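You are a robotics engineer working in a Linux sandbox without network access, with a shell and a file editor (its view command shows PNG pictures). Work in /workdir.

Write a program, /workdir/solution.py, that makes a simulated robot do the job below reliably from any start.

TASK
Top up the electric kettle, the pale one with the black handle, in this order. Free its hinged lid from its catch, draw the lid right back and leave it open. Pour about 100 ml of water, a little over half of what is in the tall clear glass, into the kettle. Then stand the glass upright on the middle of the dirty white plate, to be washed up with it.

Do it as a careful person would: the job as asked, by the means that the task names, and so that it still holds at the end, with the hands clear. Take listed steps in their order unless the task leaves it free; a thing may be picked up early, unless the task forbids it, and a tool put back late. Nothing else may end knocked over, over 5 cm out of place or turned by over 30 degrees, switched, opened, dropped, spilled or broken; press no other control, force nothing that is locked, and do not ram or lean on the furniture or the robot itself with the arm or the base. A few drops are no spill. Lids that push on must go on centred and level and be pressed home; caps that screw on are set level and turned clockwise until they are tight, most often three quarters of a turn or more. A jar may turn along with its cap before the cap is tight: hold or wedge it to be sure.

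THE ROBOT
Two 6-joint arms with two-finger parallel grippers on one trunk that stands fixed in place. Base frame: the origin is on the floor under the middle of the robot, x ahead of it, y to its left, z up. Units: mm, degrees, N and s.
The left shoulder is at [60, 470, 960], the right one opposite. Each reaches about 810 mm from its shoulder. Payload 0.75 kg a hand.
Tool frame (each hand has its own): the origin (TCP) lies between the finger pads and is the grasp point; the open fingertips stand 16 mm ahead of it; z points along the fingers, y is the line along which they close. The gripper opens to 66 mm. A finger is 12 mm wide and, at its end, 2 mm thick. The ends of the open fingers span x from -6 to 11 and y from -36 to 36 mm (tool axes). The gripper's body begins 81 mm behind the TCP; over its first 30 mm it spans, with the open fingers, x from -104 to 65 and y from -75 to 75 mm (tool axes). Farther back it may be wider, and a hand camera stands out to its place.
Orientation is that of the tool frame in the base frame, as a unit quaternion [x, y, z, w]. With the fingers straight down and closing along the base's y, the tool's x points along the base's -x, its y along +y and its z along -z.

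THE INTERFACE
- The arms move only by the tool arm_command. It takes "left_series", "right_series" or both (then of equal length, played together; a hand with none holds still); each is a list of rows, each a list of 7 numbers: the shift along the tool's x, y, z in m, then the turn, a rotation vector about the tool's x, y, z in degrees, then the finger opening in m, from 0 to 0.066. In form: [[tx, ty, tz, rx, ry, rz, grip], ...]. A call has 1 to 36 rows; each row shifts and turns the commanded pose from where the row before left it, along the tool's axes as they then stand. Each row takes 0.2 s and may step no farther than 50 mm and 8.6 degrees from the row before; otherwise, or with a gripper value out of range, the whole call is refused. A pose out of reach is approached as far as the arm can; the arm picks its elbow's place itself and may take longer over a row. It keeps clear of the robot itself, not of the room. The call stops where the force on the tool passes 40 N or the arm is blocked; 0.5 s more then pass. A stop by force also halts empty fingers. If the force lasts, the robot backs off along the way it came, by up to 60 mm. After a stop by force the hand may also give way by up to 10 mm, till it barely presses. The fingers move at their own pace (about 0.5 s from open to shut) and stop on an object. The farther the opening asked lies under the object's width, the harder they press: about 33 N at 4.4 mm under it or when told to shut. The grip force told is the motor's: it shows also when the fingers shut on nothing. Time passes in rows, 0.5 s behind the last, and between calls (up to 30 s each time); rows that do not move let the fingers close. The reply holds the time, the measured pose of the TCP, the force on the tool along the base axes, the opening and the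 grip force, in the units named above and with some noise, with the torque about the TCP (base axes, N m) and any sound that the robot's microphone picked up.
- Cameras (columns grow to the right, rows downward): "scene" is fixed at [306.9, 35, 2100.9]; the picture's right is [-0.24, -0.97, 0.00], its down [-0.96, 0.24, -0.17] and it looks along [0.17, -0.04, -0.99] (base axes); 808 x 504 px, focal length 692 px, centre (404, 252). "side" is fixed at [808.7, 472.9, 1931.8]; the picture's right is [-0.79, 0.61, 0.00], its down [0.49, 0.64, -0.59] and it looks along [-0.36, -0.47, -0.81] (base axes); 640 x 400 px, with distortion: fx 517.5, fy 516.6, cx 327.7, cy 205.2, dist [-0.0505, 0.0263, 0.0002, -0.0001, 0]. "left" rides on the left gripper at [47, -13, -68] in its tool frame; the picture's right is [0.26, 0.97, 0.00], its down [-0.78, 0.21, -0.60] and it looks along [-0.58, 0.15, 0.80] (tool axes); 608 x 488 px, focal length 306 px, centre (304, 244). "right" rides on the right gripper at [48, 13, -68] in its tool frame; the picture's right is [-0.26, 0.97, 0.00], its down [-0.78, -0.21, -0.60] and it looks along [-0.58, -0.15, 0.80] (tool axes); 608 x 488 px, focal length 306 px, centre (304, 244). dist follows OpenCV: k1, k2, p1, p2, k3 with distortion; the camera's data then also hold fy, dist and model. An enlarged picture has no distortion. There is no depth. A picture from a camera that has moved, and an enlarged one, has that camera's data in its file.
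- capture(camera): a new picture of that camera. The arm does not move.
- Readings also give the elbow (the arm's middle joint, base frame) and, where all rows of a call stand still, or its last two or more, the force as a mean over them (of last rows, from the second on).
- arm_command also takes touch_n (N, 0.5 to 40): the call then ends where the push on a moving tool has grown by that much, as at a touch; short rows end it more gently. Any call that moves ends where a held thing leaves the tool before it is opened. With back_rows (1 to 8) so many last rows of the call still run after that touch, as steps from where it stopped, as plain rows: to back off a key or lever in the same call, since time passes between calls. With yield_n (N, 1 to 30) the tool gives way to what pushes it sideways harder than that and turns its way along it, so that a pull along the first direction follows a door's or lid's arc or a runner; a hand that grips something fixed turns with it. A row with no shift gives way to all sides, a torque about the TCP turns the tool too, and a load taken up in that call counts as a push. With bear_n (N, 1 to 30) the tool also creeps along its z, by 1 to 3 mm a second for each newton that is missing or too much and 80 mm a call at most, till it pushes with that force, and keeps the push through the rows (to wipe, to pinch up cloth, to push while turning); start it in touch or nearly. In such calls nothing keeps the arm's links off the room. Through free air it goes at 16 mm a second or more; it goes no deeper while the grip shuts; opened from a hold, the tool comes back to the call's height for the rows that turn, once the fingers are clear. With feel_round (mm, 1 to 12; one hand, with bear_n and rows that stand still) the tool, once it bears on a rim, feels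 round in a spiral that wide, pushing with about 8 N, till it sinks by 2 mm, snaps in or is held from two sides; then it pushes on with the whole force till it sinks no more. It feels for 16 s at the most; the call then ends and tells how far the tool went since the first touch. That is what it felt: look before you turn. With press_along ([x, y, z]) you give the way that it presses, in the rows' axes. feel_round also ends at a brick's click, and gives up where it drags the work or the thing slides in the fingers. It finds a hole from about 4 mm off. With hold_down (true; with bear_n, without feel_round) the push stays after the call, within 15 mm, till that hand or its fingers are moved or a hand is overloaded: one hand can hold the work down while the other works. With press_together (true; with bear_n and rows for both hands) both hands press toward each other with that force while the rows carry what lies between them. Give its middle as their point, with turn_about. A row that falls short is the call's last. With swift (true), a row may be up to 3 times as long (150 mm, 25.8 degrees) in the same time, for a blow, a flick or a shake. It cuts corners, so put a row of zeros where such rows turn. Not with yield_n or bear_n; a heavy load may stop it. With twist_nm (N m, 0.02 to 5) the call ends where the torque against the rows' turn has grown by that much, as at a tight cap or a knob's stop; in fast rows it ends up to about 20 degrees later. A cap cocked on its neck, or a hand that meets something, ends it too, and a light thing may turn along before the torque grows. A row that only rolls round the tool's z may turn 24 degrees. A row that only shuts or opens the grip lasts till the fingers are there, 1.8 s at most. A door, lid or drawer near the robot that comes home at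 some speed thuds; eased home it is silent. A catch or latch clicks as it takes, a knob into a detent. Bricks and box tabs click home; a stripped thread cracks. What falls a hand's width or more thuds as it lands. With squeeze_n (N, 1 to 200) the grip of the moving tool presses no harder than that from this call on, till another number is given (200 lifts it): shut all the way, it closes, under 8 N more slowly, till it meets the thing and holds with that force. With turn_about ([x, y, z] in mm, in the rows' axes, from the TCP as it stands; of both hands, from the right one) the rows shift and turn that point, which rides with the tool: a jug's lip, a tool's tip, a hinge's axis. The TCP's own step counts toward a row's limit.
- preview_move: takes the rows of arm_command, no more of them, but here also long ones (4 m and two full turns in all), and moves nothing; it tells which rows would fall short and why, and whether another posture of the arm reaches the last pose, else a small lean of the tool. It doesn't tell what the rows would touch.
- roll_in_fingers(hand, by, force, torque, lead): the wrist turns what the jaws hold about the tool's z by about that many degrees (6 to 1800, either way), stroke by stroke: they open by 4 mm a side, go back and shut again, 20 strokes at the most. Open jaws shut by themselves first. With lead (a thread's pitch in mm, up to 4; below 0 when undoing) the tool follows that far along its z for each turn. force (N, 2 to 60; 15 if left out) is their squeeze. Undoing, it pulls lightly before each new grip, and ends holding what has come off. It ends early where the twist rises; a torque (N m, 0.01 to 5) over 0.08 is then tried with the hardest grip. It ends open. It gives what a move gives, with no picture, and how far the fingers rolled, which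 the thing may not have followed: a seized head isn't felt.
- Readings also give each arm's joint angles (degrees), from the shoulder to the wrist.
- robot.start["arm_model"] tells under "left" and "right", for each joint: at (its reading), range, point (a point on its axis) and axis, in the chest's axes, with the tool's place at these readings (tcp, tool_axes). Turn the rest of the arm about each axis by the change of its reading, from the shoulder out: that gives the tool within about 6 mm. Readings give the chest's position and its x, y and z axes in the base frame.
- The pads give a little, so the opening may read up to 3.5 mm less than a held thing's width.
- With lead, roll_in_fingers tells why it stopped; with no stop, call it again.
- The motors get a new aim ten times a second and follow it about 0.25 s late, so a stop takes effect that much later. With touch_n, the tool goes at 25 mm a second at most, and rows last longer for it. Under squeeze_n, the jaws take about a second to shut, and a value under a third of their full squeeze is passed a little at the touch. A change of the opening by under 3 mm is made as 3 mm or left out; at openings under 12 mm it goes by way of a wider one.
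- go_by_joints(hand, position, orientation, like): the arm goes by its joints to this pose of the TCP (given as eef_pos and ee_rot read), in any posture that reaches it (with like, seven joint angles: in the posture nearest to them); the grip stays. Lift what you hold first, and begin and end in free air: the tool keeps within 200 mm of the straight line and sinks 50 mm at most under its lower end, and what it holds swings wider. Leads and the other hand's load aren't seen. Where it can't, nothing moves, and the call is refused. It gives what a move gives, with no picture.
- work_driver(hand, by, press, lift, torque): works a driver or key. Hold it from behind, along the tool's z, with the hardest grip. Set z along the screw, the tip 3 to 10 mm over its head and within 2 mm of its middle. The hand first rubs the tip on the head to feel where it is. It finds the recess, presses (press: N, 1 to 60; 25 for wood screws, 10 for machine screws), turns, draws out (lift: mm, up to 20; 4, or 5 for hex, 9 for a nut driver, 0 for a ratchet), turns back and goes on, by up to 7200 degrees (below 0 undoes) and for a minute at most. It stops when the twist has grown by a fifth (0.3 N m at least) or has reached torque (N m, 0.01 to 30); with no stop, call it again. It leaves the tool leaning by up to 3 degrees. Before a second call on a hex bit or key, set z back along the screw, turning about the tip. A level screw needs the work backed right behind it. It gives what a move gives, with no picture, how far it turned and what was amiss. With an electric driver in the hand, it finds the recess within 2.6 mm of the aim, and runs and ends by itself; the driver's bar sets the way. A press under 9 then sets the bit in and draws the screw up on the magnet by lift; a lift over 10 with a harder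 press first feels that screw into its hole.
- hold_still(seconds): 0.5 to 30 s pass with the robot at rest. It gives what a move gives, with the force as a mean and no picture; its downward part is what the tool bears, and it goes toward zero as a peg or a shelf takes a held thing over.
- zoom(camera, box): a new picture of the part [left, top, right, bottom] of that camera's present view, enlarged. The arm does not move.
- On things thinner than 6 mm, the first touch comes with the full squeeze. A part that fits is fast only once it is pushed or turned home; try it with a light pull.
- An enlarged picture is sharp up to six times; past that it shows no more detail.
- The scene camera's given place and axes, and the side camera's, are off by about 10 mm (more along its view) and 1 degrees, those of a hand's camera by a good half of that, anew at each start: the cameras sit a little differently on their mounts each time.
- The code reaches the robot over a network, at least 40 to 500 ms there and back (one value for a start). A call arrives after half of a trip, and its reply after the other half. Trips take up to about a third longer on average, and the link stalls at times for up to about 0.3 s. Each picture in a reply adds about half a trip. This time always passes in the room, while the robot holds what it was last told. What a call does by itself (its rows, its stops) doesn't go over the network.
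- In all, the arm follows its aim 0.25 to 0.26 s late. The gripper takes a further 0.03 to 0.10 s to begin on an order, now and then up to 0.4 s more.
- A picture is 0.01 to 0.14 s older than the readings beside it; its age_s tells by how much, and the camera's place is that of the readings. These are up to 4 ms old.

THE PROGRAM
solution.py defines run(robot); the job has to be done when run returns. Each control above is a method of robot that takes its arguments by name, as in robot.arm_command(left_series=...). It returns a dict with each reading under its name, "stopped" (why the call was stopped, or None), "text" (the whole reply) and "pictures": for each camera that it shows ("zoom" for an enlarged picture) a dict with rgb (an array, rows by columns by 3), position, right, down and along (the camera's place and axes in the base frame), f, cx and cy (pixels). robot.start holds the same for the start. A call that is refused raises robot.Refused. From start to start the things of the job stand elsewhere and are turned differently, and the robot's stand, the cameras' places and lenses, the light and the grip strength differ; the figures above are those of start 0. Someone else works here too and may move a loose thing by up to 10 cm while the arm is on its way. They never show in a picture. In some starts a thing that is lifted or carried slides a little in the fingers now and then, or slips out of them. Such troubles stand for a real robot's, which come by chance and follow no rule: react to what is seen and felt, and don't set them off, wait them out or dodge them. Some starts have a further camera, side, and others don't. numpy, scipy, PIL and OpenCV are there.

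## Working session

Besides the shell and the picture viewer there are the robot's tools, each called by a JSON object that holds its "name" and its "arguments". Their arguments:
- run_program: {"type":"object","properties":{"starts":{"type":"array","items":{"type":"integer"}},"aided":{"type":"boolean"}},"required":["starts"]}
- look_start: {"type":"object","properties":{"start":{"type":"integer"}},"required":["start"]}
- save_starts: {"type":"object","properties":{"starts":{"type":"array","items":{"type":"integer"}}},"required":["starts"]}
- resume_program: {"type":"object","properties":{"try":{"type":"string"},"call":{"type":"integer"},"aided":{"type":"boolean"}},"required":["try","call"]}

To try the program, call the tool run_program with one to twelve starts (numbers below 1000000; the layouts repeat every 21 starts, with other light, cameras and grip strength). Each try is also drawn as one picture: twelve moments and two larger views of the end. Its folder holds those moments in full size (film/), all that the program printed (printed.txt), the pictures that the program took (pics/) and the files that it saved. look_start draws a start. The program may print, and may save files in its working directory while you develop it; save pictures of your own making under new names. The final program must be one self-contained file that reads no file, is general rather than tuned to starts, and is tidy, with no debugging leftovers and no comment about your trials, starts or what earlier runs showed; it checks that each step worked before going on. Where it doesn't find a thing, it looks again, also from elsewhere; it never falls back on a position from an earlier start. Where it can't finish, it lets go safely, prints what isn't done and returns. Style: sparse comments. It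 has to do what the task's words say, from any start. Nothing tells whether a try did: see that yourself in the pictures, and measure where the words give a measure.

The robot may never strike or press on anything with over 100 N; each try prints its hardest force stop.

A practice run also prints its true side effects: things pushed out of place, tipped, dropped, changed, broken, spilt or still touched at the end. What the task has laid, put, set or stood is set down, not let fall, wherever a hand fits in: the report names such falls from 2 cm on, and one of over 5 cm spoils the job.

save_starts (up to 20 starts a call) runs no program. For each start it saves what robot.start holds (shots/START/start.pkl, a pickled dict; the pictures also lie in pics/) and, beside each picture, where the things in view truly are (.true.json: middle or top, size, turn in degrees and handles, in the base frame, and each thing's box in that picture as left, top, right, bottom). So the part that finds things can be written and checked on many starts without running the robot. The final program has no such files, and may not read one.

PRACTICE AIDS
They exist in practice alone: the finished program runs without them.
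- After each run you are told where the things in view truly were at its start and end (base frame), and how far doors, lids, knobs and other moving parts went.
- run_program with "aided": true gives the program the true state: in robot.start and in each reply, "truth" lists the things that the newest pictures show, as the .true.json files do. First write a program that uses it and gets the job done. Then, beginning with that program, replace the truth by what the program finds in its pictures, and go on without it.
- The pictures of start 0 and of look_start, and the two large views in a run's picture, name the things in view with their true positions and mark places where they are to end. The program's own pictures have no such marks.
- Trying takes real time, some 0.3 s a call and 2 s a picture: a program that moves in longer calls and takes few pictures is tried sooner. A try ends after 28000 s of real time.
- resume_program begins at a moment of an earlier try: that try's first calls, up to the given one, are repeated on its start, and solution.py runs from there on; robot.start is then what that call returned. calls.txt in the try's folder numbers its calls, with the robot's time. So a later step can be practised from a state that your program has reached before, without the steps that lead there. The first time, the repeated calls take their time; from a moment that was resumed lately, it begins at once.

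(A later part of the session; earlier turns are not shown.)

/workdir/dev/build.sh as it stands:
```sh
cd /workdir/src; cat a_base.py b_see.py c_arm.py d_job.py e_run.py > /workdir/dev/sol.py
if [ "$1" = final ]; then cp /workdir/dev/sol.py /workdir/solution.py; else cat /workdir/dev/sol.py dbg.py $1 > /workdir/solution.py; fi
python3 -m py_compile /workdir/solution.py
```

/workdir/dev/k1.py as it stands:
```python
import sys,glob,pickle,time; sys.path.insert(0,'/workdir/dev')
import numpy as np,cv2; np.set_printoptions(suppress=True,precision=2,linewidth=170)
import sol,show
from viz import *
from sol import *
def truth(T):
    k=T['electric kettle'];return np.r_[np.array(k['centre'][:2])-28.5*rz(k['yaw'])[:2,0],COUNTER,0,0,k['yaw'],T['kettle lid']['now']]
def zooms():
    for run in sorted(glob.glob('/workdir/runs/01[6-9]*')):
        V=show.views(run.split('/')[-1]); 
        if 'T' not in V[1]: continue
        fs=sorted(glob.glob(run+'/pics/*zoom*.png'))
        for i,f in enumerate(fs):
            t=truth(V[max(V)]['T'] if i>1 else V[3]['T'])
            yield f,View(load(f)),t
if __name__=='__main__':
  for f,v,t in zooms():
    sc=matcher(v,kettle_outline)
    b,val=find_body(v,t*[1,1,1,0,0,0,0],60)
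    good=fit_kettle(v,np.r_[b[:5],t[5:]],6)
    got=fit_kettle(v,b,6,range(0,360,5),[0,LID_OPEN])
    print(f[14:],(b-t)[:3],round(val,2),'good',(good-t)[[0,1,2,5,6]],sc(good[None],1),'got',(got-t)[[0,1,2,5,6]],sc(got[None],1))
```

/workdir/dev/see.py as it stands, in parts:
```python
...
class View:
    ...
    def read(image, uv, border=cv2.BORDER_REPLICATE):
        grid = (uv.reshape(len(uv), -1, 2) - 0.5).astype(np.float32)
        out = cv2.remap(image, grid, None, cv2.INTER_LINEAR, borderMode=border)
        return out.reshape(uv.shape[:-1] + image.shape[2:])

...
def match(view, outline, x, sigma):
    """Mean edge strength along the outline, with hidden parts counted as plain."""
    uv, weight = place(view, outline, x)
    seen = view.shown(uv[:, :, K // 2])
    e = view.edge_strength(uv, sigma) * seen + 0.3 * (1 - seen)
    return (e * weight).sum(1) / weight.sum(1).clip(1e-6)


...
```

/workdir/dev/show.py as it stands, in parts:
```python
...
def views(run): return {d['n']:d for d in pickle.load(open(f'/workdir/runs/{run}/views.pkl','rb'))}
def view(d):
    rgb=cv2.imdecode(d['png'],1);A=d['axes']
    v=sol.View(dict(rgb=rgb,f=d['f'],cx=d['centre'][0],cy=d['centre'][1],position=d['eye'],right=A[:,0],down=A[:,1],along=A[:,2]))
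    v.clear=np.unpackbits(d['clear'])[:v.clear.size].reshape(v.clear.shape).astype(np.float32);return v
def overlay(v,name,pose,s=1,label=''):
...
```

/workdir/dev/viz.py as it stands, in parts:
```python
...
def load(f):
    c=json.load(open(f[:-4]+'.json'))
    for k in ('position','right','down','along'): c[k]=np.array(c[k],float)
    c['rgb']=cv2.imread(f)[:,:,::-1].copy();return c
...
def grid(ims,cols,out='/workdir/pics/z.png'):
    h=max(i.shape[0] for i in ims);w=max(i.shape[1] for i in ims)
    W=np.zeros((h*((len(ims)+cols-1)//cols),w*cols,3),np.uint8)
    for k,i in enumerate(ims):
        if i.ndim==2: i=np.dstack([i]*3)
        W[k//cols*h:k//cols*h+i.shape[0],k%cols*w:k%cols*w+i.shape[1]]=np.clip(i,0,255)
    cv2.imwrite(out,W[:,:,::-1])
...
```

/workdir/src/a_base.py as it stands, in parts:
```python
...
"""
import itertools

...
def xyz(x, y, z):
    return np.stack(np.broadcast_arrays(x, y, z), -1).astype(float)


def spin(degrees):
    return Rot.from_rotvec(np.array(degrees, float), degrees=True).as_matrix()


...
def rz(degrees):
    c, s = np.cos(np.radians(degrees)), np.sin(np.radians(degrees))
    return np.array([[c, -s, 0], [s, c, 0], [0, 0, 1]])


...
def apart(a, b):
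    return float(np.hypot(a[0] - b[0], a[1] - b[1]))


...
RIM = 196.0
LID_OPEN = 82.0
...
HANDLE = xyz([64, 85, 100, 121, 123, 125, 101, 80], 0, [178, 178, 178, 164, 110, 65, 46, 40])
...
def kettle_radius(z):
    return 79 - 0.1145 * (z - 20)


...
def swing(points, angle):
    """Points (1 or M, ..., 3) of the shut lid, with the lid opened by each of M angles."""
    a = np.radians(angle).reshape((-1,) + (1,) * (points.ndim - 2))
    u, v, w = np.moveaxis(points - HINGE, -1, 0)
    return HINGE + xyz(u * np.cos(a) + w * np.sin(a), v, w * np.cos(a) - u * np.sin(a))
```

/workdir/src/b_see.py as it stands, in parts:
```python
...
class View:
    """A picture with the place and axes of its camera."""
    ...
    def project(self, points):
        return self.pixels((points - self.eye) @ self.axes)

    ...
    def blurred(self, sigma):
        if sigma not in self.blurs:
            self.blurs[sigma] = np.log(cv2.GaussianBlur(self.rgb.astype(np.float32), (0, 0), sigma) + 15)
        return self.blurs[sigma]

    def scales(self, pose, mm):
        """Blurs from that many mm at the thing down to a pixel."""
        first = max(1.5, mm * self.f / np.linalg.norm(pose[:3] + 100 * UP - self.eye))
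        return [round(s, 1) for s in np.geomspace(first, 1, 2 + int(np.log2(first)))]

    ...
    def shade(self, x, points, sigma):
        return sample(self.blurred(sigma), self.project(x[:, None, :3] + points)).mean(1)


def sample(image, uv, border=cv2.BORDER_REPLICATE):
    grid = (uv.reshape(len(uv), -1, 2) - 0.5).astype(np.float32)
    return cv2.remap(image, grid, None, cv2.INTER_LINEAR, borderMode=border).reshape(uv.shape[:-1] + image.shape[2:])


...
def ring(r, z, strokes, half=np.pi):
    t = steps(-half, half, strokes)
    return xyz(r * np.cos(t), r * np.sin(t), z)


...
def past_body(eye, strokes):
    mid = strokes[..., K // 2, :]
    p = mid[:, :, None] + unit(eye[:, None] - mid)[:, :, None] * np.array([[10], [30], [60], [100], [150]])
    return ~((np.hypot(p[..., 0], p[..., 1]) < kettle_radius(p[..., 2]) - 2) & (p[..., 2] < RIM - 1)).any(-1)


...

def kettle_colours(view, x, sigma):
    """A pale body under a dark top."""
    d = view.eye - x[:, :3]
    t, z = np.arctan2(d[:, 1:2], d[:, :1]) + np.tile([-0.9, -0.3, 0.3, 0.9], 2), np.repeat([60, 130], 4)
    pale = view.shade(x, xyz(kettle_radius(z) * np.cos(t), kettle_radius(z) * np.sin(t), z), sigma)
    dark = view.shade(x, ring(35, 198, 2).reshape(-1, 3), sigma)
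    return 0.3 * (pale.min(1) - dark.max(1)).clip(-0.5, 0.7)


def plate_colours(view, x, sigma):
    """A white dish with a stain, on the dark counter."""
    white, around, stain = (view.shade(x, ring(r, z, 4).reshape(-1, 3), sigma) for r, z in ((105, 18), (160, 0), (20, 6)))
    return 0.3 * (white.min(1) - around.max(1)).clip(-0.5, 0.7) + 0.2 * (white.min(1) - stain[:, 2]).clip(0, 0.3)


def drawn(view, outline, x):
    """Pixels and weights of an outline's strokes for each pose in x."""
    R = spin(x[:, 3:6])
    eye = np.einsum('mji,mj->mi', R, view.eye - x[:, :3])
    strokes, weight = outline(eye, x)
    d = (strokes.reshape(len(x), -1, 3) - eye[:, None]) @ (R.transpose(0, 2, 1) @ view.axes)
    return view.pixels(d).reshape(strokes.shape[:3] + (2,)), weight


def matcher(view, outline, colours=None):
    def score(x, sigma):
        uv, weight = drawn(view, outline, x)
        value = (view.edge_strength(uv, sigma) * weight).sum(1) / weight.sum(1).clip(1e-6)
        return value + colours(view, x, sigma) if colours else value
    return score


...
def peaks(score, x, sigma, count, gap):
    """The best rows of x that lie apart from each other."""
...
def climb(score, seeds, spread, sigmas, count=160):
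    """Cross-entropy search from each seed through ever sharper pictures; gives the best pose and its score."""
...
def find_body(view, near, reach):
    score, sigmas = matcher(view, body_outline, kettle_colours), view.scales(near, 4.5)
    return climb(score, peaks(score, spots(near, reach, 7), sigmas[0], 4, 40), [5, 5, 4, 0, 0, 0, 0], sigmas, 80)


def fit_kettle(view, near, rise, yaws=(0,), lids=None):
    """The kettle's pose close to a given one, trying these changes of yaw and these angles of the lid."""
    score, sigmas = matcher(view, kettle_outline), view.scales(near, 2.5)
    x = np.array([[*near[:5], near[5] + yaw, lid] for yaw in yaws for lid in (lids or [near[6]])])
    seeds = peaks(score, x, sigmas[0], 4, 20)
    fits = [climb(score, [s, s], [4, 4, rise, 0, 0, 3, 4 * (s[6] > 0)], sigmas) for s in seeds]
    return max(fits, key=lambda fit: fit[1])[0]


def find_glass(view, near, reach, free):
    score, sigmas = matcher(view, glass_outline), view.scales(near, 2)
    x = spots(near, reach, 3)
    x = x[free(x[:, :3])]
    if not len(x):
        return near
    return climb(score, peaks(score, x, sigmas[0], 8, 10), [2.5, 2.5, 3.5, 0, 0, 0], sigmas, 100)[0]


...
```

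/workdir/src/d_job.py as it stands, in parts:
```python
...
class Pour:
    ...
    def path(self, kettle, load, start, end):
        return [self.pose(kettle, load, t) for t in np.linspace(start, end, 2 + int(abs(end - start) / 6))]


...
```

```bash
cd /workdir; cat > dev/kdata.py <<'E'
import sys,glob,pickle,re; sys.path.insert(0,'/workdir/dev')
import numpy as np
import show
out=[]
for run in sorted(glob.glob('/workdir/runs/0*')):
    try: V=show.views(run.split('/')[-1]); L=open(run+'/log.txt').read().split('\n')
    except Exception: continue
    ctx=''
    seen=set()
    for l in L:
        if l and not l.startswith(' ') and l.split()[0] in('see_kettle','swing_lid','line_up','see_glass'): ctx=l.split()[0]
        m=re.match(r'\s+#(\d+) kettle_outline \[(.*?)\] sharp (\S+) true=(\S+) err \[(.*?)\] dyaw (\S+) lid (\S+)',l)
        if m and ctx in('see_kettle','swing_lid'):
            d=V[int(m[1])]
            key=bytes(d['png'][:4000])
            if key in seen: continue
            seen.add(key)
            t=d['pose'].copy(); t[:3]-=np.array(m[5].split(),float); t[5]-=float(m[6]); t[6]=float(m[7])
            out.append(dict(d,run=run.split('/')[-1],ctx=ctx,truth=t))
pickle.dump(out,open('/workdir/dev/kviews.pkl','wb'))
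print(len(out),sum(d['ctx']=='see_kettle' for d in out),sum(d['ctx']=='see_kettle' and d['truth'][6]>30 for d in out))
E
python3 dev/kdata.py; python3 - <<'E'
import sys,pickle; sys.path.insert(0,'/workdir/dev')
import show,numpy as np,cv2
from viz import *
D=[d for d in pickle.load(open('/workdir/dev/kviews.pkl','rb')) if d['ctx']=='see_kettle' and d['truth'][6]>30]
D=D[-9:]
grid([show.overlay(show.view(d),d['name'],d['pose'],1,d['run']+' %d'%d['n']) for d in D],3)
E
```

```text
61 26 8
```

View /workdir/pics/z.png

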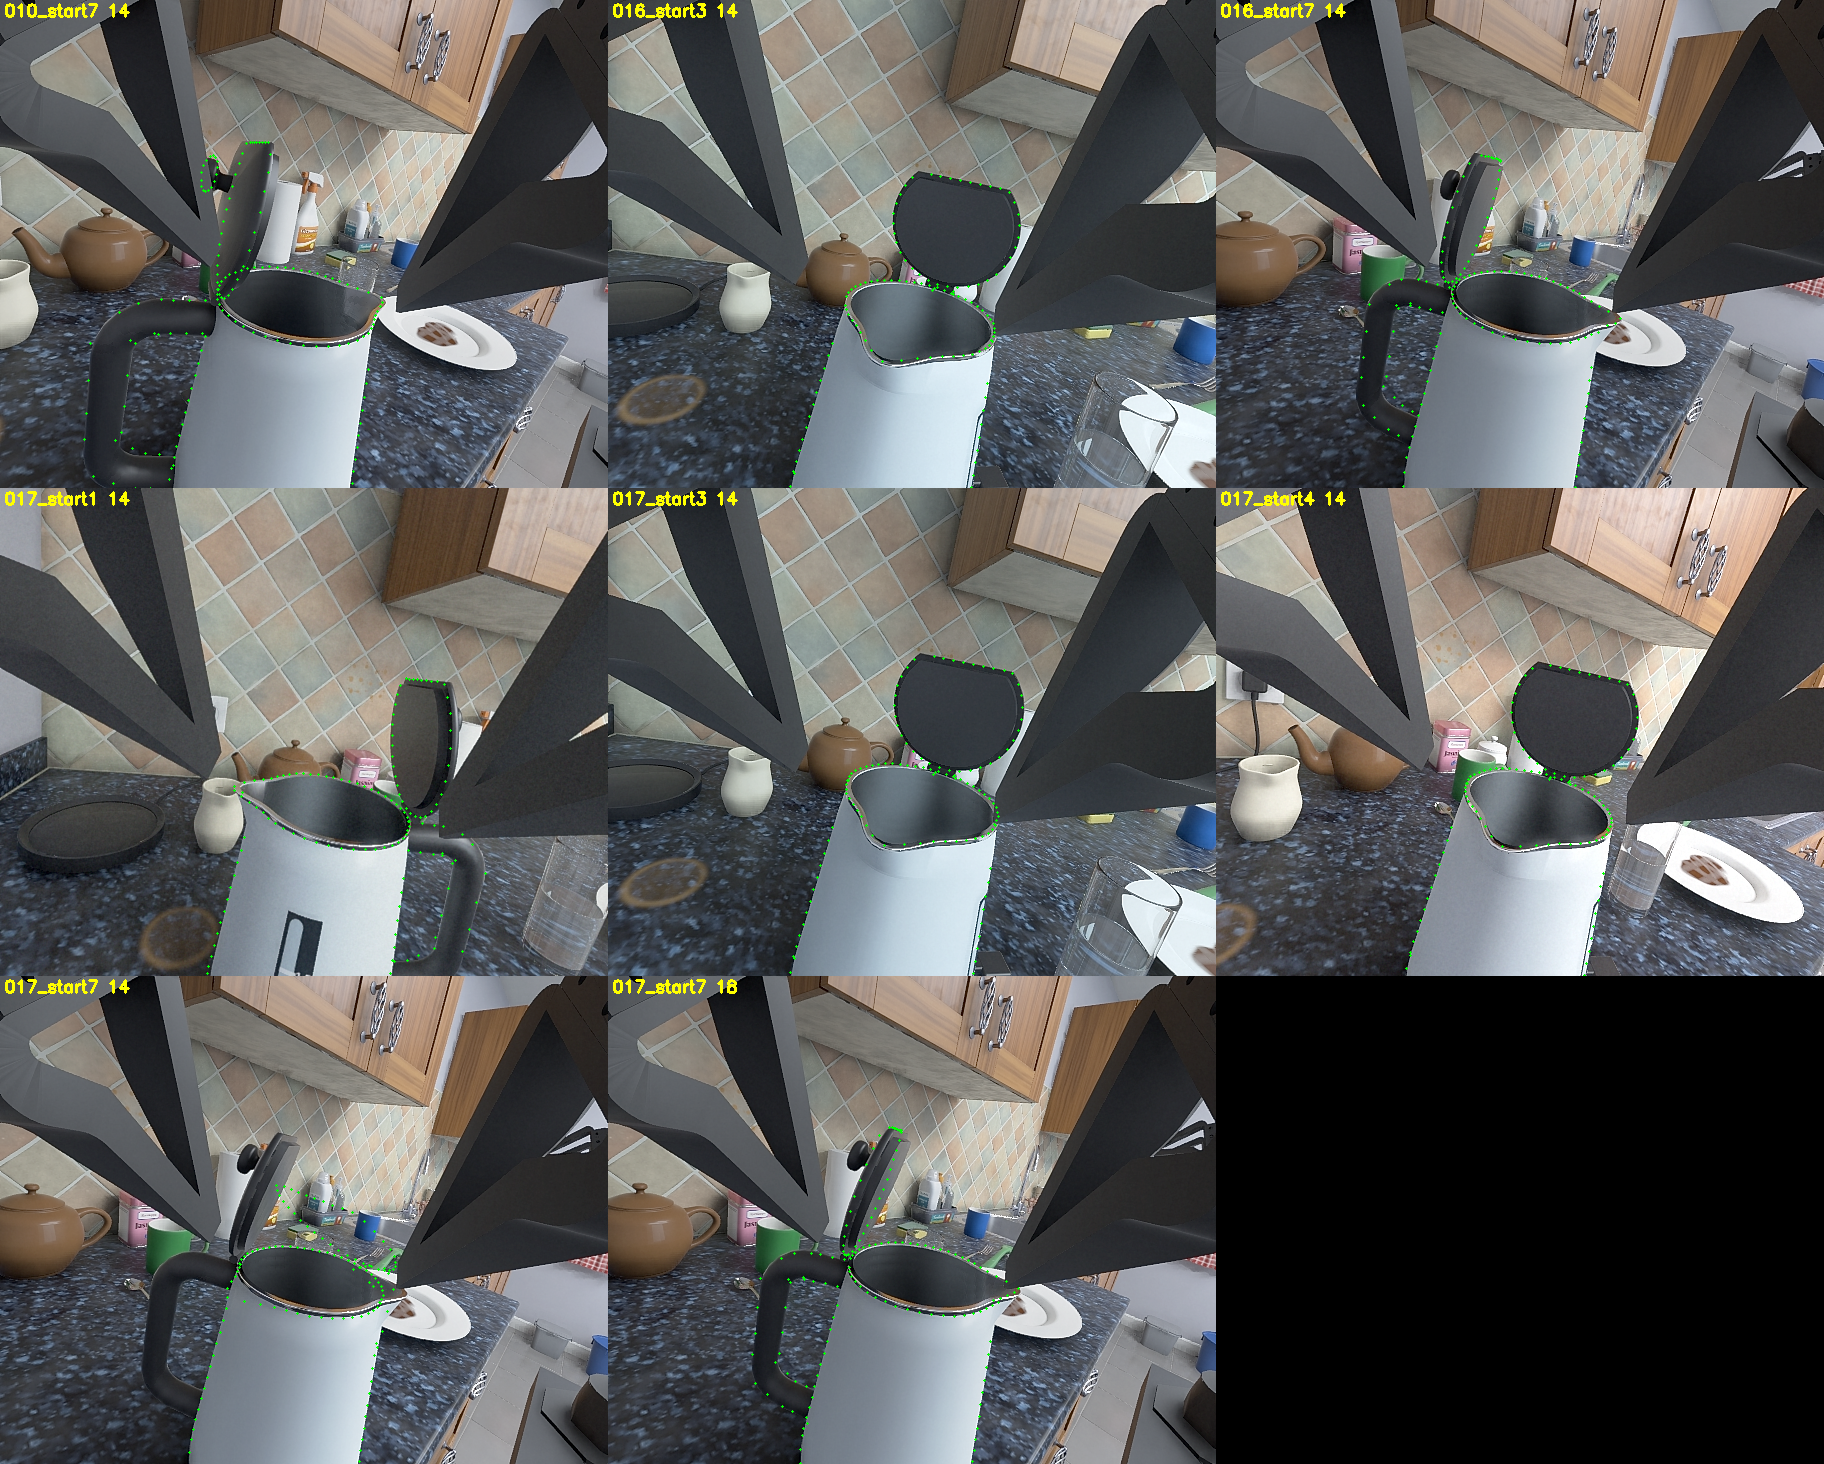

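```bash
cd /workdir; cat > dev/k2.py <<'E'
from k1 import *
def plain(view):
    if not hasattr(view,'pl'):
        g=view.blurred(1).mean(-1)
        rough=cv2.GaussianBlur(np.abs(g-cv2.GaussianBlur(g,(0,0),3)),(0,0),2)
        view.pl=1/(1+(rough/0.025)**2)
    return view.pl
def parts(view,x,sigma):
    R=spin(x[:,3:6]); eye=np.einsum('mji,mj->mi',R,view.eye-x[:,:3])
    bar=(HANDLE[1:-1]+HANDLE[2:])[:5]/2
    pts=np.concatenate([swing(ring(30,203,1),x[:,6]),np.broadcast_to(bar,(len(x),5,3))],1)
    w=np.c_[np.ones((len(x),K)),past_body(eye,np.broadcast_to(bar[None,:,None],(len(x),5,K,3)))]
    uv=view.project(x[:,None,:3]+pts@R.transpose(0,2,1))
    w=w*sample(view.clear,uv,cv2.BORDER_CONSTANT)
    d = view.eye - x[:, :3]
    t, z = np.arctan2(d[:, 1:2], d[:, :1]) + np.tile([-0.9, -0.3, 0.3, 0.9], 2), np.repeat([90, 150], 4)
    pale = view.shade(x, xyz(kettle_radius(z) * np.cos(t), kettle_radius(z) * np.sin(t), z), sigma).mean(1)
    dark=((pale[:,None]-sample(view.blurred(sigma),uv).mean(-1)-0.4)/0.5).clip(0,1)
    return GAIN*((dark*(0.3+0.7*sample(plain(view),uv))-0.45)*w).mean(1)
def fit2(view,near,rise,yaws,lids,col):
    score, sigmas = matcher(view, kettle_outline,col), view.scales(near, 2.5)
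    fits=[]
    for lid in lids:
        x = np.array([[*near[:5], yaw, lid] for yaw in yaws])
        for s in peaks(score, x, sigmas[0], 4, 25):
            fits.append(climb(score, [s], [4, 4, rise, 0, 0, 4, 4 * (lid > 0)], sigmas,120))
    return fits
D=[(d['run']+' %d'%d['n'],show.view(d),d['truth'],4) for d in pickle.load(open('/workdir/dev/kviews.pkl','rb')) if d['ctx']=='see_kettle']
D+=[(f[14:],v,t,6) for f,v,t in zooms()]
GAIN=0.3
for name,v,t,rise in D[int(sys.argv[1])::2]:
    b,val=find_body(v,t*[1,1,1,0,0,0,0],70)
    o=f'{name} lid {t[6]} body {(b-t)[:3].round(0)} {val:.2f}'
    for col in (None,parts):
        t0=time.time()
        fits=fit2(v,b,rise,range(0,360,5),[0,LID_OPEN],col)
        ok=[abs((f[0][5]-t[5]+180)%360-180)<12 and abs(f[0][6]-t[6])<15 for f in fits]
        g=max([f for f,k in zip(fits,ok) if k],key=lambda f:f[1],default=(t,0)); w=max([f[1] for f,k in zip(fits,ok) if not k])
        o+=f' | {g[1]:.2f} margin {g[1]-w:.3f} dyaw {(g[0][5]-t[5]+180)%360-180:.1f} dlid {g[0][6]-t[6]:.1f}'
    print(o,f'{time.time()-t0:.1f}s',flush=True)
E
cd dev; export OMP_NUM_THREADS=1 OPENBLAS_NUM_THREADS=1; (python3 k2.py 0 > /tmp/a0 &  python3 k2.py 1 > /tmp/a1; wait); cat /tmp/a0 /tmp/a1 | sort
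```

```text
010_start3 14 lid -0.0 body [-6.  2.  6.] 0.82 | 0.61 margin 0.045 dyaw -0.5 dlid 0.0 | 0.69 margin 0.048 dyaw -2.1 dlid 0.0 1.0s
010_start3 20 lid -0.0 body [-3.  1.  4.] 0.80 | 0.62 margin 0.039 dyaw 8.2 dlid 0.0 | 0.69 margin 0.032 dyaw -5.8 dlid 0.0 1.0s
010_start3 26 lid -0.0 body [-4.  2.  5.] 0.81 | 0.63 margin 0.062 dyaw 5.0 dlid 0.0 | 0.70 margin 0.041 dyaw 5.0 dlid 0.0 1.0s
010_start3 32 lid -0.0 body [-3.  1.  7.] 0.81 | 0.63 margin 0.054 dyaw 7.8 dlid 0.0 | 0.68 margin 0.022 dyaw 8.0 dlid 0.0 1.0s
010_start3 8 lid -0.0 body [-3.  2.  4.] 0.81 | 0.60 margin 0.036 dyaw -3.2 dlid 0.0 | 0.68 margin 0.018 dyaw -2.4 dlid 0.0 1.0s
010_start7 14 lid 81.9 body [  0. -13.   3.] 0.80 | 0.58 margin 0.018 dyaw -0.9 dlid 1.7 | 0.67 margin 0.026 dyaw -3.8 dlid -1.7 1.0s
010_start7 8 lid -0.0 body [-10.   0.   6.] 0.79 | 0.62 margin 0.050 dyaw -1.2 dlid 0.0 | 0.70 margin 0.110 dyaw -1.0 dlid 0.0 1.0s
011_start3 8 lid -0.0 body [-5.  3.  5.] 0.82 | 0.60 margin 0.034 dyaw -1.1 dlid 0.0 | 0.68 margin 0.025 dyaw -1.0 dlid 0.0 1.0s
011_start7 8 lid -0.0 body [-10.  -2.   5.] 0.79 | 0.62 margin 0.055 dyaw 1.1 dlid 0.0 | 0.69 margin 0.104 dyaw 0.2 dlid 0.0 1.1s
013_start3 8 lid -0.0 body [7. 1. 0.] 0.73 | 0.61 margin 0.029 dyaw -2.2 dlid 0.0 | 0.68 margin 0.033 dyaw -2.2 dlid 0.0 1.0s
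013_start7 8 lid -0.0 body [-6. -4.  7.] 0.81 | 0.63 margin 0.062 dyaw 0.0 dlid 0.0 | 0.72 margin 0.131 dyaw 0.1 dlid 0.0 1.1s
014_start3 8 lid -0.0 body [-1.  2.  7.] 0.79 | 0.62 margin 0.057 dyaw -0.9 dlid 0.0 | 0.00 margin -0.653 dyaw 0.0 dlid 0.0 1.0s
014_start7 8 lid -0.0 body [-7. -3.  7.] 0.81 | 0.63 margin 0.064 dyaw 0.2 dlid 0.0 | 0.72 margin 0.121 dyaw -1.0 dlid 0.0 1.0s
016_start3 14 lid 81.9 body [7. 2. 1.] 0.71 | 0.69 margin 0.131 dyaw -0.3 dlid 2.8 | 0.77 margin 0.174 dyaw -0.6 dlid 2.5 1.0s
016_start3 8 lid -0.0 body [-1.  2.  9.] 0.79 | 0.00 margin -0.584 dyaw 0.0 dlid 0.0 | 0.00 margin -0.642 dyaw 0.0 dlid 0.0 1.0s
016_start7 14 lid 81.9 body [-10.  -1.   6.] 0.89 | 0.64 margin 0.048 dyaw -3.1 dlid 1.4 | 0.65 margin -0.020 dyaw -2.7 dlid 1.3 1.0s
016_start7 8 lid -0.0 body [-6. -5.  6.] 0.81 | 0.64 margin 0.075 dyaw 0.1 dlid 0.0 | 0.72 margin 0.135 dyaw 0.1 dlid 0.0 1.0s
017_start1 14 lid 82.0 body [-3.  5.  1.] 0.85 | 0.64 margin 0.063 dyaw 0.8 dlid -0.3 | 0.72 margin 0.119 dyaw 0.9 dlid -0.4 1.1s
017_start1 8 lid -0.0 body [-5.  6.  6.] 0.81 | 0.00 margin -0.576 dyaw 0.0 dlid 0.0 | 0.67 margin 0.046 dyaw 0.1 dlid 0.0 1.0s
017_start1/pics/029_zoom.png lid -0.0 body [ 7. 19.  4.] 0.87 | 0.65 margin 0.049 dyaw 0.8 dlid 0.0 | 0.62 margin 0.009 dyaw 4.1 dlid 0.0 1.1s
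017_start1/pics/046_zoom.png lid -0.0 body [ 7. 19.  5.] 0.87 | 0.65 margin 0.058 dyaw 1.0 dlid 0.0 | 0.63 margin 0.018 dyaw 2.5 dlid 0.0 1.0s
017_start1/pics/073_zoom.png lid 82.0 body [ 4. 18.  9.] 0.64 | 0.53 margin 0.022 dyaw 1.9 dlid 1.0 | 0.00 margin -0.494 dyaw 0.0 dlid 0.0 1.0s
017_start1/pics/154_zoom.png lid 82.0 body [ 4. 18. 11.] 0.65 | 0.52 margin 0.005 dyaw 0.7 dlid 3.3 | 0.00 margin -0.500 dyaw 0.0 dlid 0.0 1.0s
017_start3 14 lid 81.9 body [4. 1. 2.] 0.69 | 0.69 margin 0.147 dyaw 0.1 dlid 3.4 | 0.78 margin 0.215 dyaw 0.1 dlid 3.6 1.1s
017_start3 8 lid -0.0 body [-1.  2.  9.] 0.79 | 0.00 margin -0.581 dyaw 0.0 dlid 0.0 | 0.00 margin -0.642 dyaw 0.0 dlid 0.0 1.0s
017_start3/pics/028_zoom.png lid -0.0 body [ 9. 27. 19.] 0.84 | 0.59 margin 0.033 dyaw -1.6 dlid 0.0 | 0.67 margin 0.054 dyaw 0.3 dlid 0.0 1.1s
017_start3/pics/041_zoom.png lid -0.0 body [ 9. 27. 19.] 0.84 | 0.59 margin 0.029 dyaw -1.5 dlid 0.0 | 0.67 margin 0.052 dyaw 0.3 dlid 0.0 1.0s
017_start3/pics/063_zoom.png lid 81.9 body [ 3. 34. -8.] 0.72 | 0.45 margin -0.036 dyaw 0.1 dlid 3.6 | 0.58 margin 0.088 dyaw 0.9 dlid -1.2 1.1s
017_start3/pics/096_zoom.png lid 81.9 body [ 9. 29. 15.] 0.77 | 0.51 margin -0.004 dyaw -1.5 dlid 3.9 | 0.60 margin 0.061 dyaw 0.9 dlid -0.5 1.0s
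017_start4 14 lid 81.9 body [-1.  3.  3.] 0.80 | 0.70 margin 0.162 dyaw -1.3 dlid 1.4 | 0.77 margin 0.194 dyaw -0.4 dlid 2.9 1.0s
017_start4 8 lid -0.0 body [-2.  2.  3.] 0.75 | 0.59 margin 0.021 dyaw -4.3 dlid 0.0 | 0.65 margin 0.040 dyaw -5.8 dlid 0.0 1.1s
017_start4/pics/028_zoom.png lid -0.0 body [-10.   1.  -5.] 0.88 | 0.60 margin 0.009 dyaw 2.2 dlid 0.0 | 0.72 margin 0.088 dyaw -2.6 dlid 0.0 1.1s
017_start4/pics/043_zoom.png lid -0.0 body [-9.  0. -6.] 0.88 | 0.60 margin 0.011 dyaw -6.3 dlid 0.0 | 0.70 margin 0.075 dyaw 2.4 dlid 0.0 1.1s
017_start4/pics/069_zoom.png lid 81.9 body [-10.   0.  -4.] 0.88 | 0.58 margin 0.010 dyaw -1.5 dlid 1.8 | 0.63 margin 0.052 dyaw 0.4 dlid 1.8 1.1s
017_start4/pics/109_zoom.png lid 81.9 body [-9.  2. -8.] 0.85 | 0.58 margin 0.041 dyaw -1.9 dlid 3.9 | 0.63 margin 0.049 dyaw 0.8 dlid 2.0 1.1s
017_start7 14 lid 75.6 body [-10.  -1.   6.] 0.89 | 0.65 margin 0.050 dyaw 0.1 dlid 4.0 | 0.68 margin 0.008 dyaw 0.3 dlid 4.0 1.1s
017_start7 18 lid 75.6 body [-8. -4.  6.] 0.89 | 0.65 margin 0.052 dyaw 0.1 dlid 4.2 | 0.68 margin 0.009 dyaw -0.1 dlid 4.0 1.0s
017_start7 8 lid -0.0 body [-6. -5.  6.] 0.80 | 0.64 margin 0.072 dyaw 0.0 dlid 0.0 | 0.72 margin 0.131 dyaw -0.0 dlid 0.0 1.0s
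017_start7/pics/028_zoom.png lid -0.0 body [-43.  -3.  15.] 0.81 | 0.61 margin 0.036 dyaw -0.1 dlid 0.0 | 0.70 margin 0.073 dyaw -0.1 dlid 0.0 1.1s
017_start7/pics/043_zoom.png lid -0.0 body [-42.  -3.  12.] 0.80 | 0.61 margin 0.026 dyaw -0.1 dlid 0.0 | 0.70 margin 0.073 dyaw -0.1 dlid 0.0 1.1s
017_start7/pics/070_zoom.png lid 75.6 body [-48.  -3.   9.] 0.74 | 0.53 margin 0.014 dyaw 4.6 dlid 3.8 | 0.57 margin 0.086 dyaw -0.2 dlid 12.6 1.0s
017_start7/pics/082_zoom.png lid 75.6 body [-48.  -3.  12.] 0.77 | 0.56 margin 0.012 dyaw 3.5 dlid 3.5 | 0.55 margin 0.038 dyaw -0.6 dlid 13.1 1.0s
017_start7/pics/118_zoom.png lid 75.6 body [-48.  -3.   9.] 0.74 | 0.52 margin 0.013 dyaw 5.6 dlid 5.1 | 0.57 margin 0.076 dyaw -0.3 dlid 12.9 1.1s
017_start7/pics/126_zoom.png lid 75.6 body [-48.  -3.  10.] 0.74 | 0.52 margin 0.009 dyaw 5.1 dlid 4.9 | 0.57 margin 0.079 dyaw -0.2 dlid 12.7 1.0s
```

```bash
cd /workdir; python3 - <<'E'
p='src/b_see.py'; s=open(p).read()
a=s.index('def fit_kettle'); b=s.index('def find_glass')
s=s[:a]+'''def fit_kettle(view, near, rise):
    score = matcher(view, kettle_outline)
    return climb(score, [near] * 3, [4, 4, rise, 0, 0, 3, 4 * (near[6] > 0)], view.scales(near, 2.5))[0]


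def find_kettle(view, body, rise):
    """The kettle's pose from the rough place of its body, whichever way it is turned, open or shut."""
    score, sigmas = matcher(view, kettle_outline, dark_parts), view.scales(body, 2.5)
    fits = []
    for lid in (0, LID_OPEN):
        grid = body + list(itertools.product((-3, 0, 3), (-3, 0, 3), (-4, 0, 4), [0], [0], range(0, 360, 6), [lid]))
        fits += [climb(score, [seed], [3, 3, rise, 0, 0, 4, 4 * (lid > 0)], sigmas, 120)
                 for seed in peaks(score, grid, sigmas[0], 7, 18)]
    return fit_kettle(view, max(fits, key=lambda fit: fit[1])[0], rise)


def alike(a, b):
    """Whether two poses of the kettle agree."""
    return apart(a, b) < 45 and abs((a[5] - b[5] + 180) % 360 - 180) < 15 and abs(a[6] - b[6]) < 20


def likeness(then, now, points):
    """Correlation of the fine detail in two pictures of a fixed camera, within the outline of points."""
    inside = cv2.fillConvexPoly(np.zeros_like(now.clear), cv2.convexHull(now.project(points).astype(np.int32)), 1) > 0
    a, b = ((view.blurred(1) - view.blurred(3)).mean(-1)[inside] for view in (then, now))
    return float(np.corrcoef(a, b)[0, 1])


'''+s[b:]
s=s.replace('''def plate_colours(''','''def dark_parts(view, x, sigma):
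    """Lid and handle are dark and plain, unlike the speckled counter."""
    R = spin(x[:, 3:6])
    bar = np.broadcast_to((HANDLE[1:6] + HANDLE[2:7]) / 2, (len(x), 5, 3))
    shown = past_body(np.einsum('mji,mj->mi', R, view.eye - x[:, :3]), np.repeat(bar[:, :, None], K, 2))
    uv = view.project(x[:, None, :3] + np.concatenate([swing(ring(30, 203, 1), x[:, 6]), bar], 1) @ R.transpose(0, 2, 1))
    darker = body_shade(view, x, sigma).mean(1)[:, None] - sample(view.blurred(sigma), uv).mean(-1)
    fit = (2 * darker - 0.8).clip(0, 1) * (0.3 + 0.7 * sample(view.plain, uv)) - 0.4
    return 0.15 * (fit * sample(view.clear, uv, cv2.BORDER_CONSTANT) * np.c_[np.ones((len(x), K)), shown]).mean(1)


def plate_colours(''')
a=s.index('def kettle_colours'); b=s.index('def dark_parts')
s=s[:a]+'''def body_shade(view, x, sigma):
    d = view.eye - x[:, :3]
    t, z = np.arctan2(d[:, 1:2], d[:, :1]) + np.tile([-0.9, -0.3, 0.3, 0.9], 2), np.repeat([70, 140], 4)
    return view.shade(x, xyz(kettle_radius(z) * np.cos(t), kettle_radius(z) * np.sin(t), z), sigma)


def kettle_colours(view, x, sigma):
    """A pale body under a dark top."""
    dark = view.shade(x, ring(35, 198, 2).reshape(-1, 3), sigma)
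    return 0.3 * (body_shade(view, x, sigma).min(1) - dark.max(1)).clip(-0.5, 0.7)


'''+s[b:]
s=s.replace('''    def scales(self''','''    @functools.cached_property
    def plain(self):
        rough = cv2.GaussianBlur(np.abs((self.blurred(1) - self.blurred(3)).mean(-1)), (0, 0), 2)
        return 1 / (1 + (rough / 0.025) ** 2)

    def scales(self''')
open(p,'w').write(s)
p='src/a_base.py'; s=open(p).read()
s=s.replace("import itertools","import functools\nimport itertools")
open(p,'w').write(s)
E
sh dev/build.sh; cat > dev/k3.py <<'E'
from k1 import *
D=[(d['run']+' %d'%d['n'],show.view(d),d['truth'],4) for d in pickle.load(open('/workdir/dev/kviews.pkl','rb')) if d['ctx']=='see_kettle']
D+=[(f[14:],v,t,6) for f,v,t in zooms()]
for name,v,t,rise in D[int(sys.argv[1])::2]:
    b,val=find_body(v,t*[1,1,1,0,0,0,0],70)
    t0=time.time(); g=find_kettle(v,b,rise)
    print(f'{name} lid {t[6]} {(g-t)[:3].round(0)} {val:.2f} dyaw {(g[5]-t[5]+180)%360-180:.1f} dlid {g[6]-t[6]:.1f} {time.time()-t0:.1f}s',flush=True)
E
cd dev; export OMP_NUM_THREADS=1 OPENBLAS_NUM_THREADS=1; (python3 k3.py 0 > /tmp/a0 &  python3 k3.py 1 > /tmp/a1; wait); cat /tmp/a0 /tmp/a1 | sort
python3 - <<'E'
from k1 import *
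for run in sorted(glob.glob('/workdir/runs/017*')):
    V=show.views(run.split('/')[-1]); t=truth(V[max(V)]['T'])
    fs=sorted(glob.glob(run+'/pics/*scene.png')); vs=[View(load(f)) for f in fs]
    b,_=find_body(vs[1],t*[1,1,1,0,0,0,0],70)
    top=np.concatenate([ring(66,RIM,3),swing(ring(58,200,3)[None],[82])[0]]).reshape(-1,3)@rz(t[5]).T+b[:3]
    print(run,[f[-13:-10] for f in fs],[round(likeness(vs[-1],v,top),2) for v in vs])
E
```

```text
010_start3 14 lid -0.0 [-1.  1.  3.] 0.82 dyaw -0.6 dlid 0.0 2.8s
010_start3 20 lid -0.0 [-5.  1.  2.] 0.81 dyaw 3.5 dlid 0.0 2.6s
010_start3 26 lid -0.0 [-3.  1.  4.] 0.82 dyaw 10.3 dlid 0.0 2.7s
010_start3 32 lid -0.0 [-3.  1.  3.] 0.81 dyaw 7.9 dlid 0.0 2.7s
010_start3 8 lid -0.0 [-6.  2.  3.] 0.81 dyaw -10.6 dlid 0.0 2.7s
010_start7 14 lid 81.9 [-6. -5.  6.] 0.80 dyaw -2.0 dlid 0.5 2.9s
010_start7 8 lid -0.0 [-7. -3.  5.] 0.76 dyaw -1.1 dlid 0.0 2.8s
011_start3 8 lid -0.0 [-1.  2.  3.] 0.82 dyaw -1.3 dlid 0.0 2.6s
011_start7 8 lid -0.0 [-7. -4.  6.] 0.77 dyaw 0.9 dlid 0.0 2.6s
013_start3 8 lid -0.0 [-2.  2.  3.] 0.73 dyaw -2.1 dlid 0.0 2.8s
013_start7 8 lid -0.0 [-8. -4.  6.] 0.81 dyaw 0.1 dlid 0.0 2.7s
014_start3 8 lid -0.0 [-2.  2.  3.] 0.79 dyaw -1.0 dlid 0.0 2.8s
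014_start7 8 lid -0.0 [-8. -4.  6.] 0.74 dyaw 0.2 dlid 0.0 2.7s
016_start3 14 lid 81.9 [-3.  2.  4.] 0.69 dyaw -0.5 dlid 2.6 2.8s
016_start3 8 lid -0.0 [-2.  2.  3.] 0.79 dyaw -1.5 dlid 0.0 2.8s
016_start7 14 lid 81.9 [-8. -4.  6.] 0.89 dyaw -3.2 dlid 1.0 2.7s
016_start7 8 lid -0.0 [-7. -4.  6.] 0.80 dyaw 0.0 dlid 0.0 2.8s
017_start1 14 lid 82.0 [-3.  6.  1.] 0.85 dyaw 0.8 dlid -0.3 2.7s
017_start1 8 lid -0.0 [-5.  5.  2.] 0.81 dyaw 0.4 dlid 0.0 2.7s
017_start1/pics/029_zoom.png lid -0.0 [ 5. 17. 23.] 0.88 dyaw 0.4 dlid 0.0 2.9s
017_start1/pics/046_zoom.png lid -0.0 [ 5. 17. 23.] 0.87 dyaw 0.4 dlid 0.0 3.1s
017_start1/pics/073_zoom.png lid 82.0 [ 4. 19. 17.] 0.60 dyaw 136.6 dlid -2.4 3.0s
017_start1/pics/154_zoom.png lid 82.0 [ 5. 17. 19.] 0.63 dyaw -130.5 dlid 1.6 2.9s
017_start3 14 lid 81.9 [-4.  3.  5.] 0.69 dyaw 0.1 dlid 4.3 2.7s
017_start3 8 lid -0.0 [-2.  2.  3.] 0.80 dyaw -1.3 dlid 0.0 2.9s
017_start3/pics/028_zoom.png lid -0.0 [ 9. 26. 22.] 0.84 dyaw -1.4 dlid 0.0 2.8s
017_start3/pics/041_zoom.png lid -0.0 [ 9. 26. 22.] 0.84 dyaw -1.5 dlid 0.0 3.0s
017_start3/pics/063_zoom.png lid 81.9 [13. 23. 18.] 0.75 dyaw 0.3 dlid -0.4 2.9s
017_start3/pics/096_zoom.png lid 81.9 [ 9. 27. 19.] 0.77 dyaw -1.3 dlid 3.9 3.0s
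017_start4 14 lid 81.9 [-0.  2.  3.] 0.81 dyaw -1.2 dlid 1.5 2.8s
017_start4 8 lid -0.0 [-3.  3.  2.] 0.76 dyaw -0.7 dlid 0.0 2.8s
017_start4/pics/028_zoom.png lid -0.0 [ -8.   1. -12.] 0.88 dyaw -2.6 dlid 0.0 3.0s
017_start4/pics/043_zoom.png lid -0.0 [ -8.   2. -12.] 0.88 dyaw -2.6 dlid 0.0 2.9s
017_start4/pics/069_zoom.png lid 81.9 [ -9.   1. -12.] 0.88 dyaw -1.5 dlid 1.9 3.1s
017_start4/pics/109_zoom.png lid 81.9 [ -7.   3. -18.] 0.84 dyaw 0.7 dlid 2.2 3.5s
017_start7 14 lid 75.6 [-8. -5.  6.] 0.90 dyaw 0.3 dlid 4.1 2.7s
017_start7 18 lid 75.6 [-8. -4.  6.] 0.89 dyaw 0.0 dlid 4.1 2.9s
017_start7 8 lid -0.0 [-7. -4.  6.] 0.80 dyaw 0.0 dlid 0.0 2.8s
017_start7/pics/028_zoom.png lid -0.0 [-45.  -3.  21.] 0.83 dyaw -0.1 dlid 0.0 3.7s
017_start7/pics/043_zoom.png lid -0.0 [-45.  -3.  20.] 0.80 dyaw -0.0 dlid 0.0 3.9s
017_start7/pics/070_zoom.png lid 75.6 [-49.  -4.  28.] 0.75 dyaw -0.5 dlid 13.0 4.1s
017_start7/pics/082_zoom.png lid 75.6 [-44.  -3.  24.] 0.74 dyaw -2.0 dlid 1.0 5.0s
017_start7/pics/118_zoom.png lid 75.6 [-50.  -4.  30.] 0.74 dyaw 23.1 dlid 4.4 4.0s
017_start7/pics/126_zoom.png lid 75.6 [-48.  -4.  25.] 0.72 dyaw -0.3 dlid 12.9 5.5s
/workdir/runs/017_start1 ['000', '027', '028', '030', '044', '045', '071', '072', '152', '153'] [0.06, 0.05, 0.06, 0.06, 0.06, 0.06, 1.0, 1.0, 1.0, 1.0]
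/workdir/runs/017_start3 ['000', '026', '027', '029', '039', '040', '061', '062', '094', '095'] [0.02, 0.01, 0.01, 0.01, 0.01, 0.01, 0.95, 0.95, 1.0, 1.0]
/workdir/runs/017_start4 ['000', '026', '027', '029', '041', '042', '067', '068', '107', '108'] [-0.04, -0.03, -0.04, -0.04, -0.03, -0.04, 0.88, 0.88, 1.0, 1.0]
/workdir/runs/017_start7 ['000', '026', '027', '029', '041', '042', '068', '069', '080', '081', '116', '117', '124', '125'] [0.15, 0.16, 0.15, 0.16, 0.15, 0.15, 0.99, 0.99, 0.93, 0.93, 1.0, 1.0, 1.0, 1.0]
```

```bash
cd /workdir; cat dev/data.py | head -40; cat dev/t7.py | head -50
```

```text
import pickle,glob,numpy as np
def get(s):
    D=pickle.load(open(f'/workdir/runs/008_start{s}/data.pkl','rb'))
    for k,c in D.items():
        if k=='truth': continue
        for n in ('position','right','down','along'): c[n]=np.array(c[n],float)
    return D
STARTS=[1,2,3,4,5,6,7,8,9,10,11,13]
def hview(s,D,j):
    import see
    e,A,E=pickle.load(open('/workdir/dev/cal.pkl','rb'))[s,j];c=D[j];v=see.View(c);R=E@c['R']
    v.eye=c['p']+R@e;v.axes=R@A;see.finger_cover(v,c['p'],R,c['opening']);v.tcp=c['p'];v.R=R;return v
def overlay(v,outline,x,s=1,g=.7):
    import see,cv2
    from viz import gam
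    im=gam(v.rgb,g).copy();im[v.clear==0]=im[v.clear==0]//2+np.array([60,0,0],np.uint8)
    im=cv2.resize(im,None,fx=s,fy=s,interpolation=cv2.INTER_CUBIC)
    uv,w=see.place(v,outline,np.array(x,float)[None])
    for st,ww in zip(uv[0],w[0]):
        if ww>0:
            for u in st[::2]:
                if np.abs(u).max()<1e4: cv2.circle(im,(int(u[0]*s),int(u[1]*s)),1 if s>1 else 0,(0,255,0),-1)
    return im
from data import *;from viz import grid,draw,gam
from see import *
import see,time,sys,json
np.set_printoptions(suppress=True,linewidth=170)
LO,HI=(260,-500),(800,500)
for s in range(40):
    S=pickle.load(open(f'../shots/{s}/start.pkl','rb'));v=View(S['pictures']['scene']);t=time.time()
    T=json.load(open(f'../shots/{s}/pics/000_scene.true.json'));T={a['name']:a for a in (T if isinstance(T,list) else T['things'])}
    out=[]
    f=lambda x,sg:match(v,plate_outline,x,sg)+plate_look(v,x,sg)
    G=floor_grid(LO,HI,10);fits=sorted([climb(f,x,[8,8,8,0,0,0],(3,1.5),60,3) for x in peaks(G,in_batches(f,G,4),3,60)],key=lambda a:-a[1])
    pe=fits[0][0][:3]-[*T['dinner plate']['centre'][:2],910];pl=fits[0][0]
    out.append(f"P {pe.round()} {fits[0][1]:.2f} {fits[1][1]:.2f}")
    f=lambda x,sg:match(v,body_outline,x,sg)+kettle_look(v,x,sg)
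    G=floor_grid(LO,HI,7);fits=sorted([climb(f,x,[6,6,6,0,0,0],(2,1),60,3) for x in peaks(G,in_batches(f,G,3),4,60)],key=lambda a:-a[1])
    k=fits[0][0];f=lambda x,sg:match(v,kettle_outline,x,sg)
    Y=np.tile(np.r_[k,0],(90,1));Y[:,5]=np.arange(90)*4
    f2=sorted([climb(f,x,[2,2,4,0,0,4,0],(1.5,1),60,3) for x in peaks(Y,f(Y,1.5),3,30)],key=lambda a:-a[1]);k=f2[0][0]
    out.append(f"K {(k[:3]-[*T['kettle lid']['centre'][:2],910]).round()} {fits[0][1]:.2f} {fits[1][1]:.2f} yaw {(k[5]-T['electric kettle']['yaw']+180)%360-180:.0f} {f2[0][1]:.2f} {f2[1][1]:.2f}")
    f=lambda x,sg:match(v,glass_outline,x,sg)
    G=floor_grid(LO,HI,3);G=G[(np.linalg.norm(G[:,:2]-pl[:2],axis=1)>150)&(np.linalg.norm(G[:,:2]-k[:2],axis=1)>105)]
    fits=sorted([climb(f,x,[2,2,6,0,0,0],(1,.7),60,3) for x in peaks(G,in_batches(f,G,1),8,30)],key=lambda a:-a[1])
    g=[*T['tall glass']['centre'][:2],910];rank=[i for i,a in enumerate(fits) if np.linalg.norm(a[0][:2]-g[:2])<35]
    out.append(f"G {rank} {(fits[rank[0]][0][:3]-g).round() if rank else ''} {[round(a[1],2) for a in fits[:4]]} {fits[0][0][:2].round()}")
    print(s,*out,round(time.time()-t,1),sep=' | ')
```

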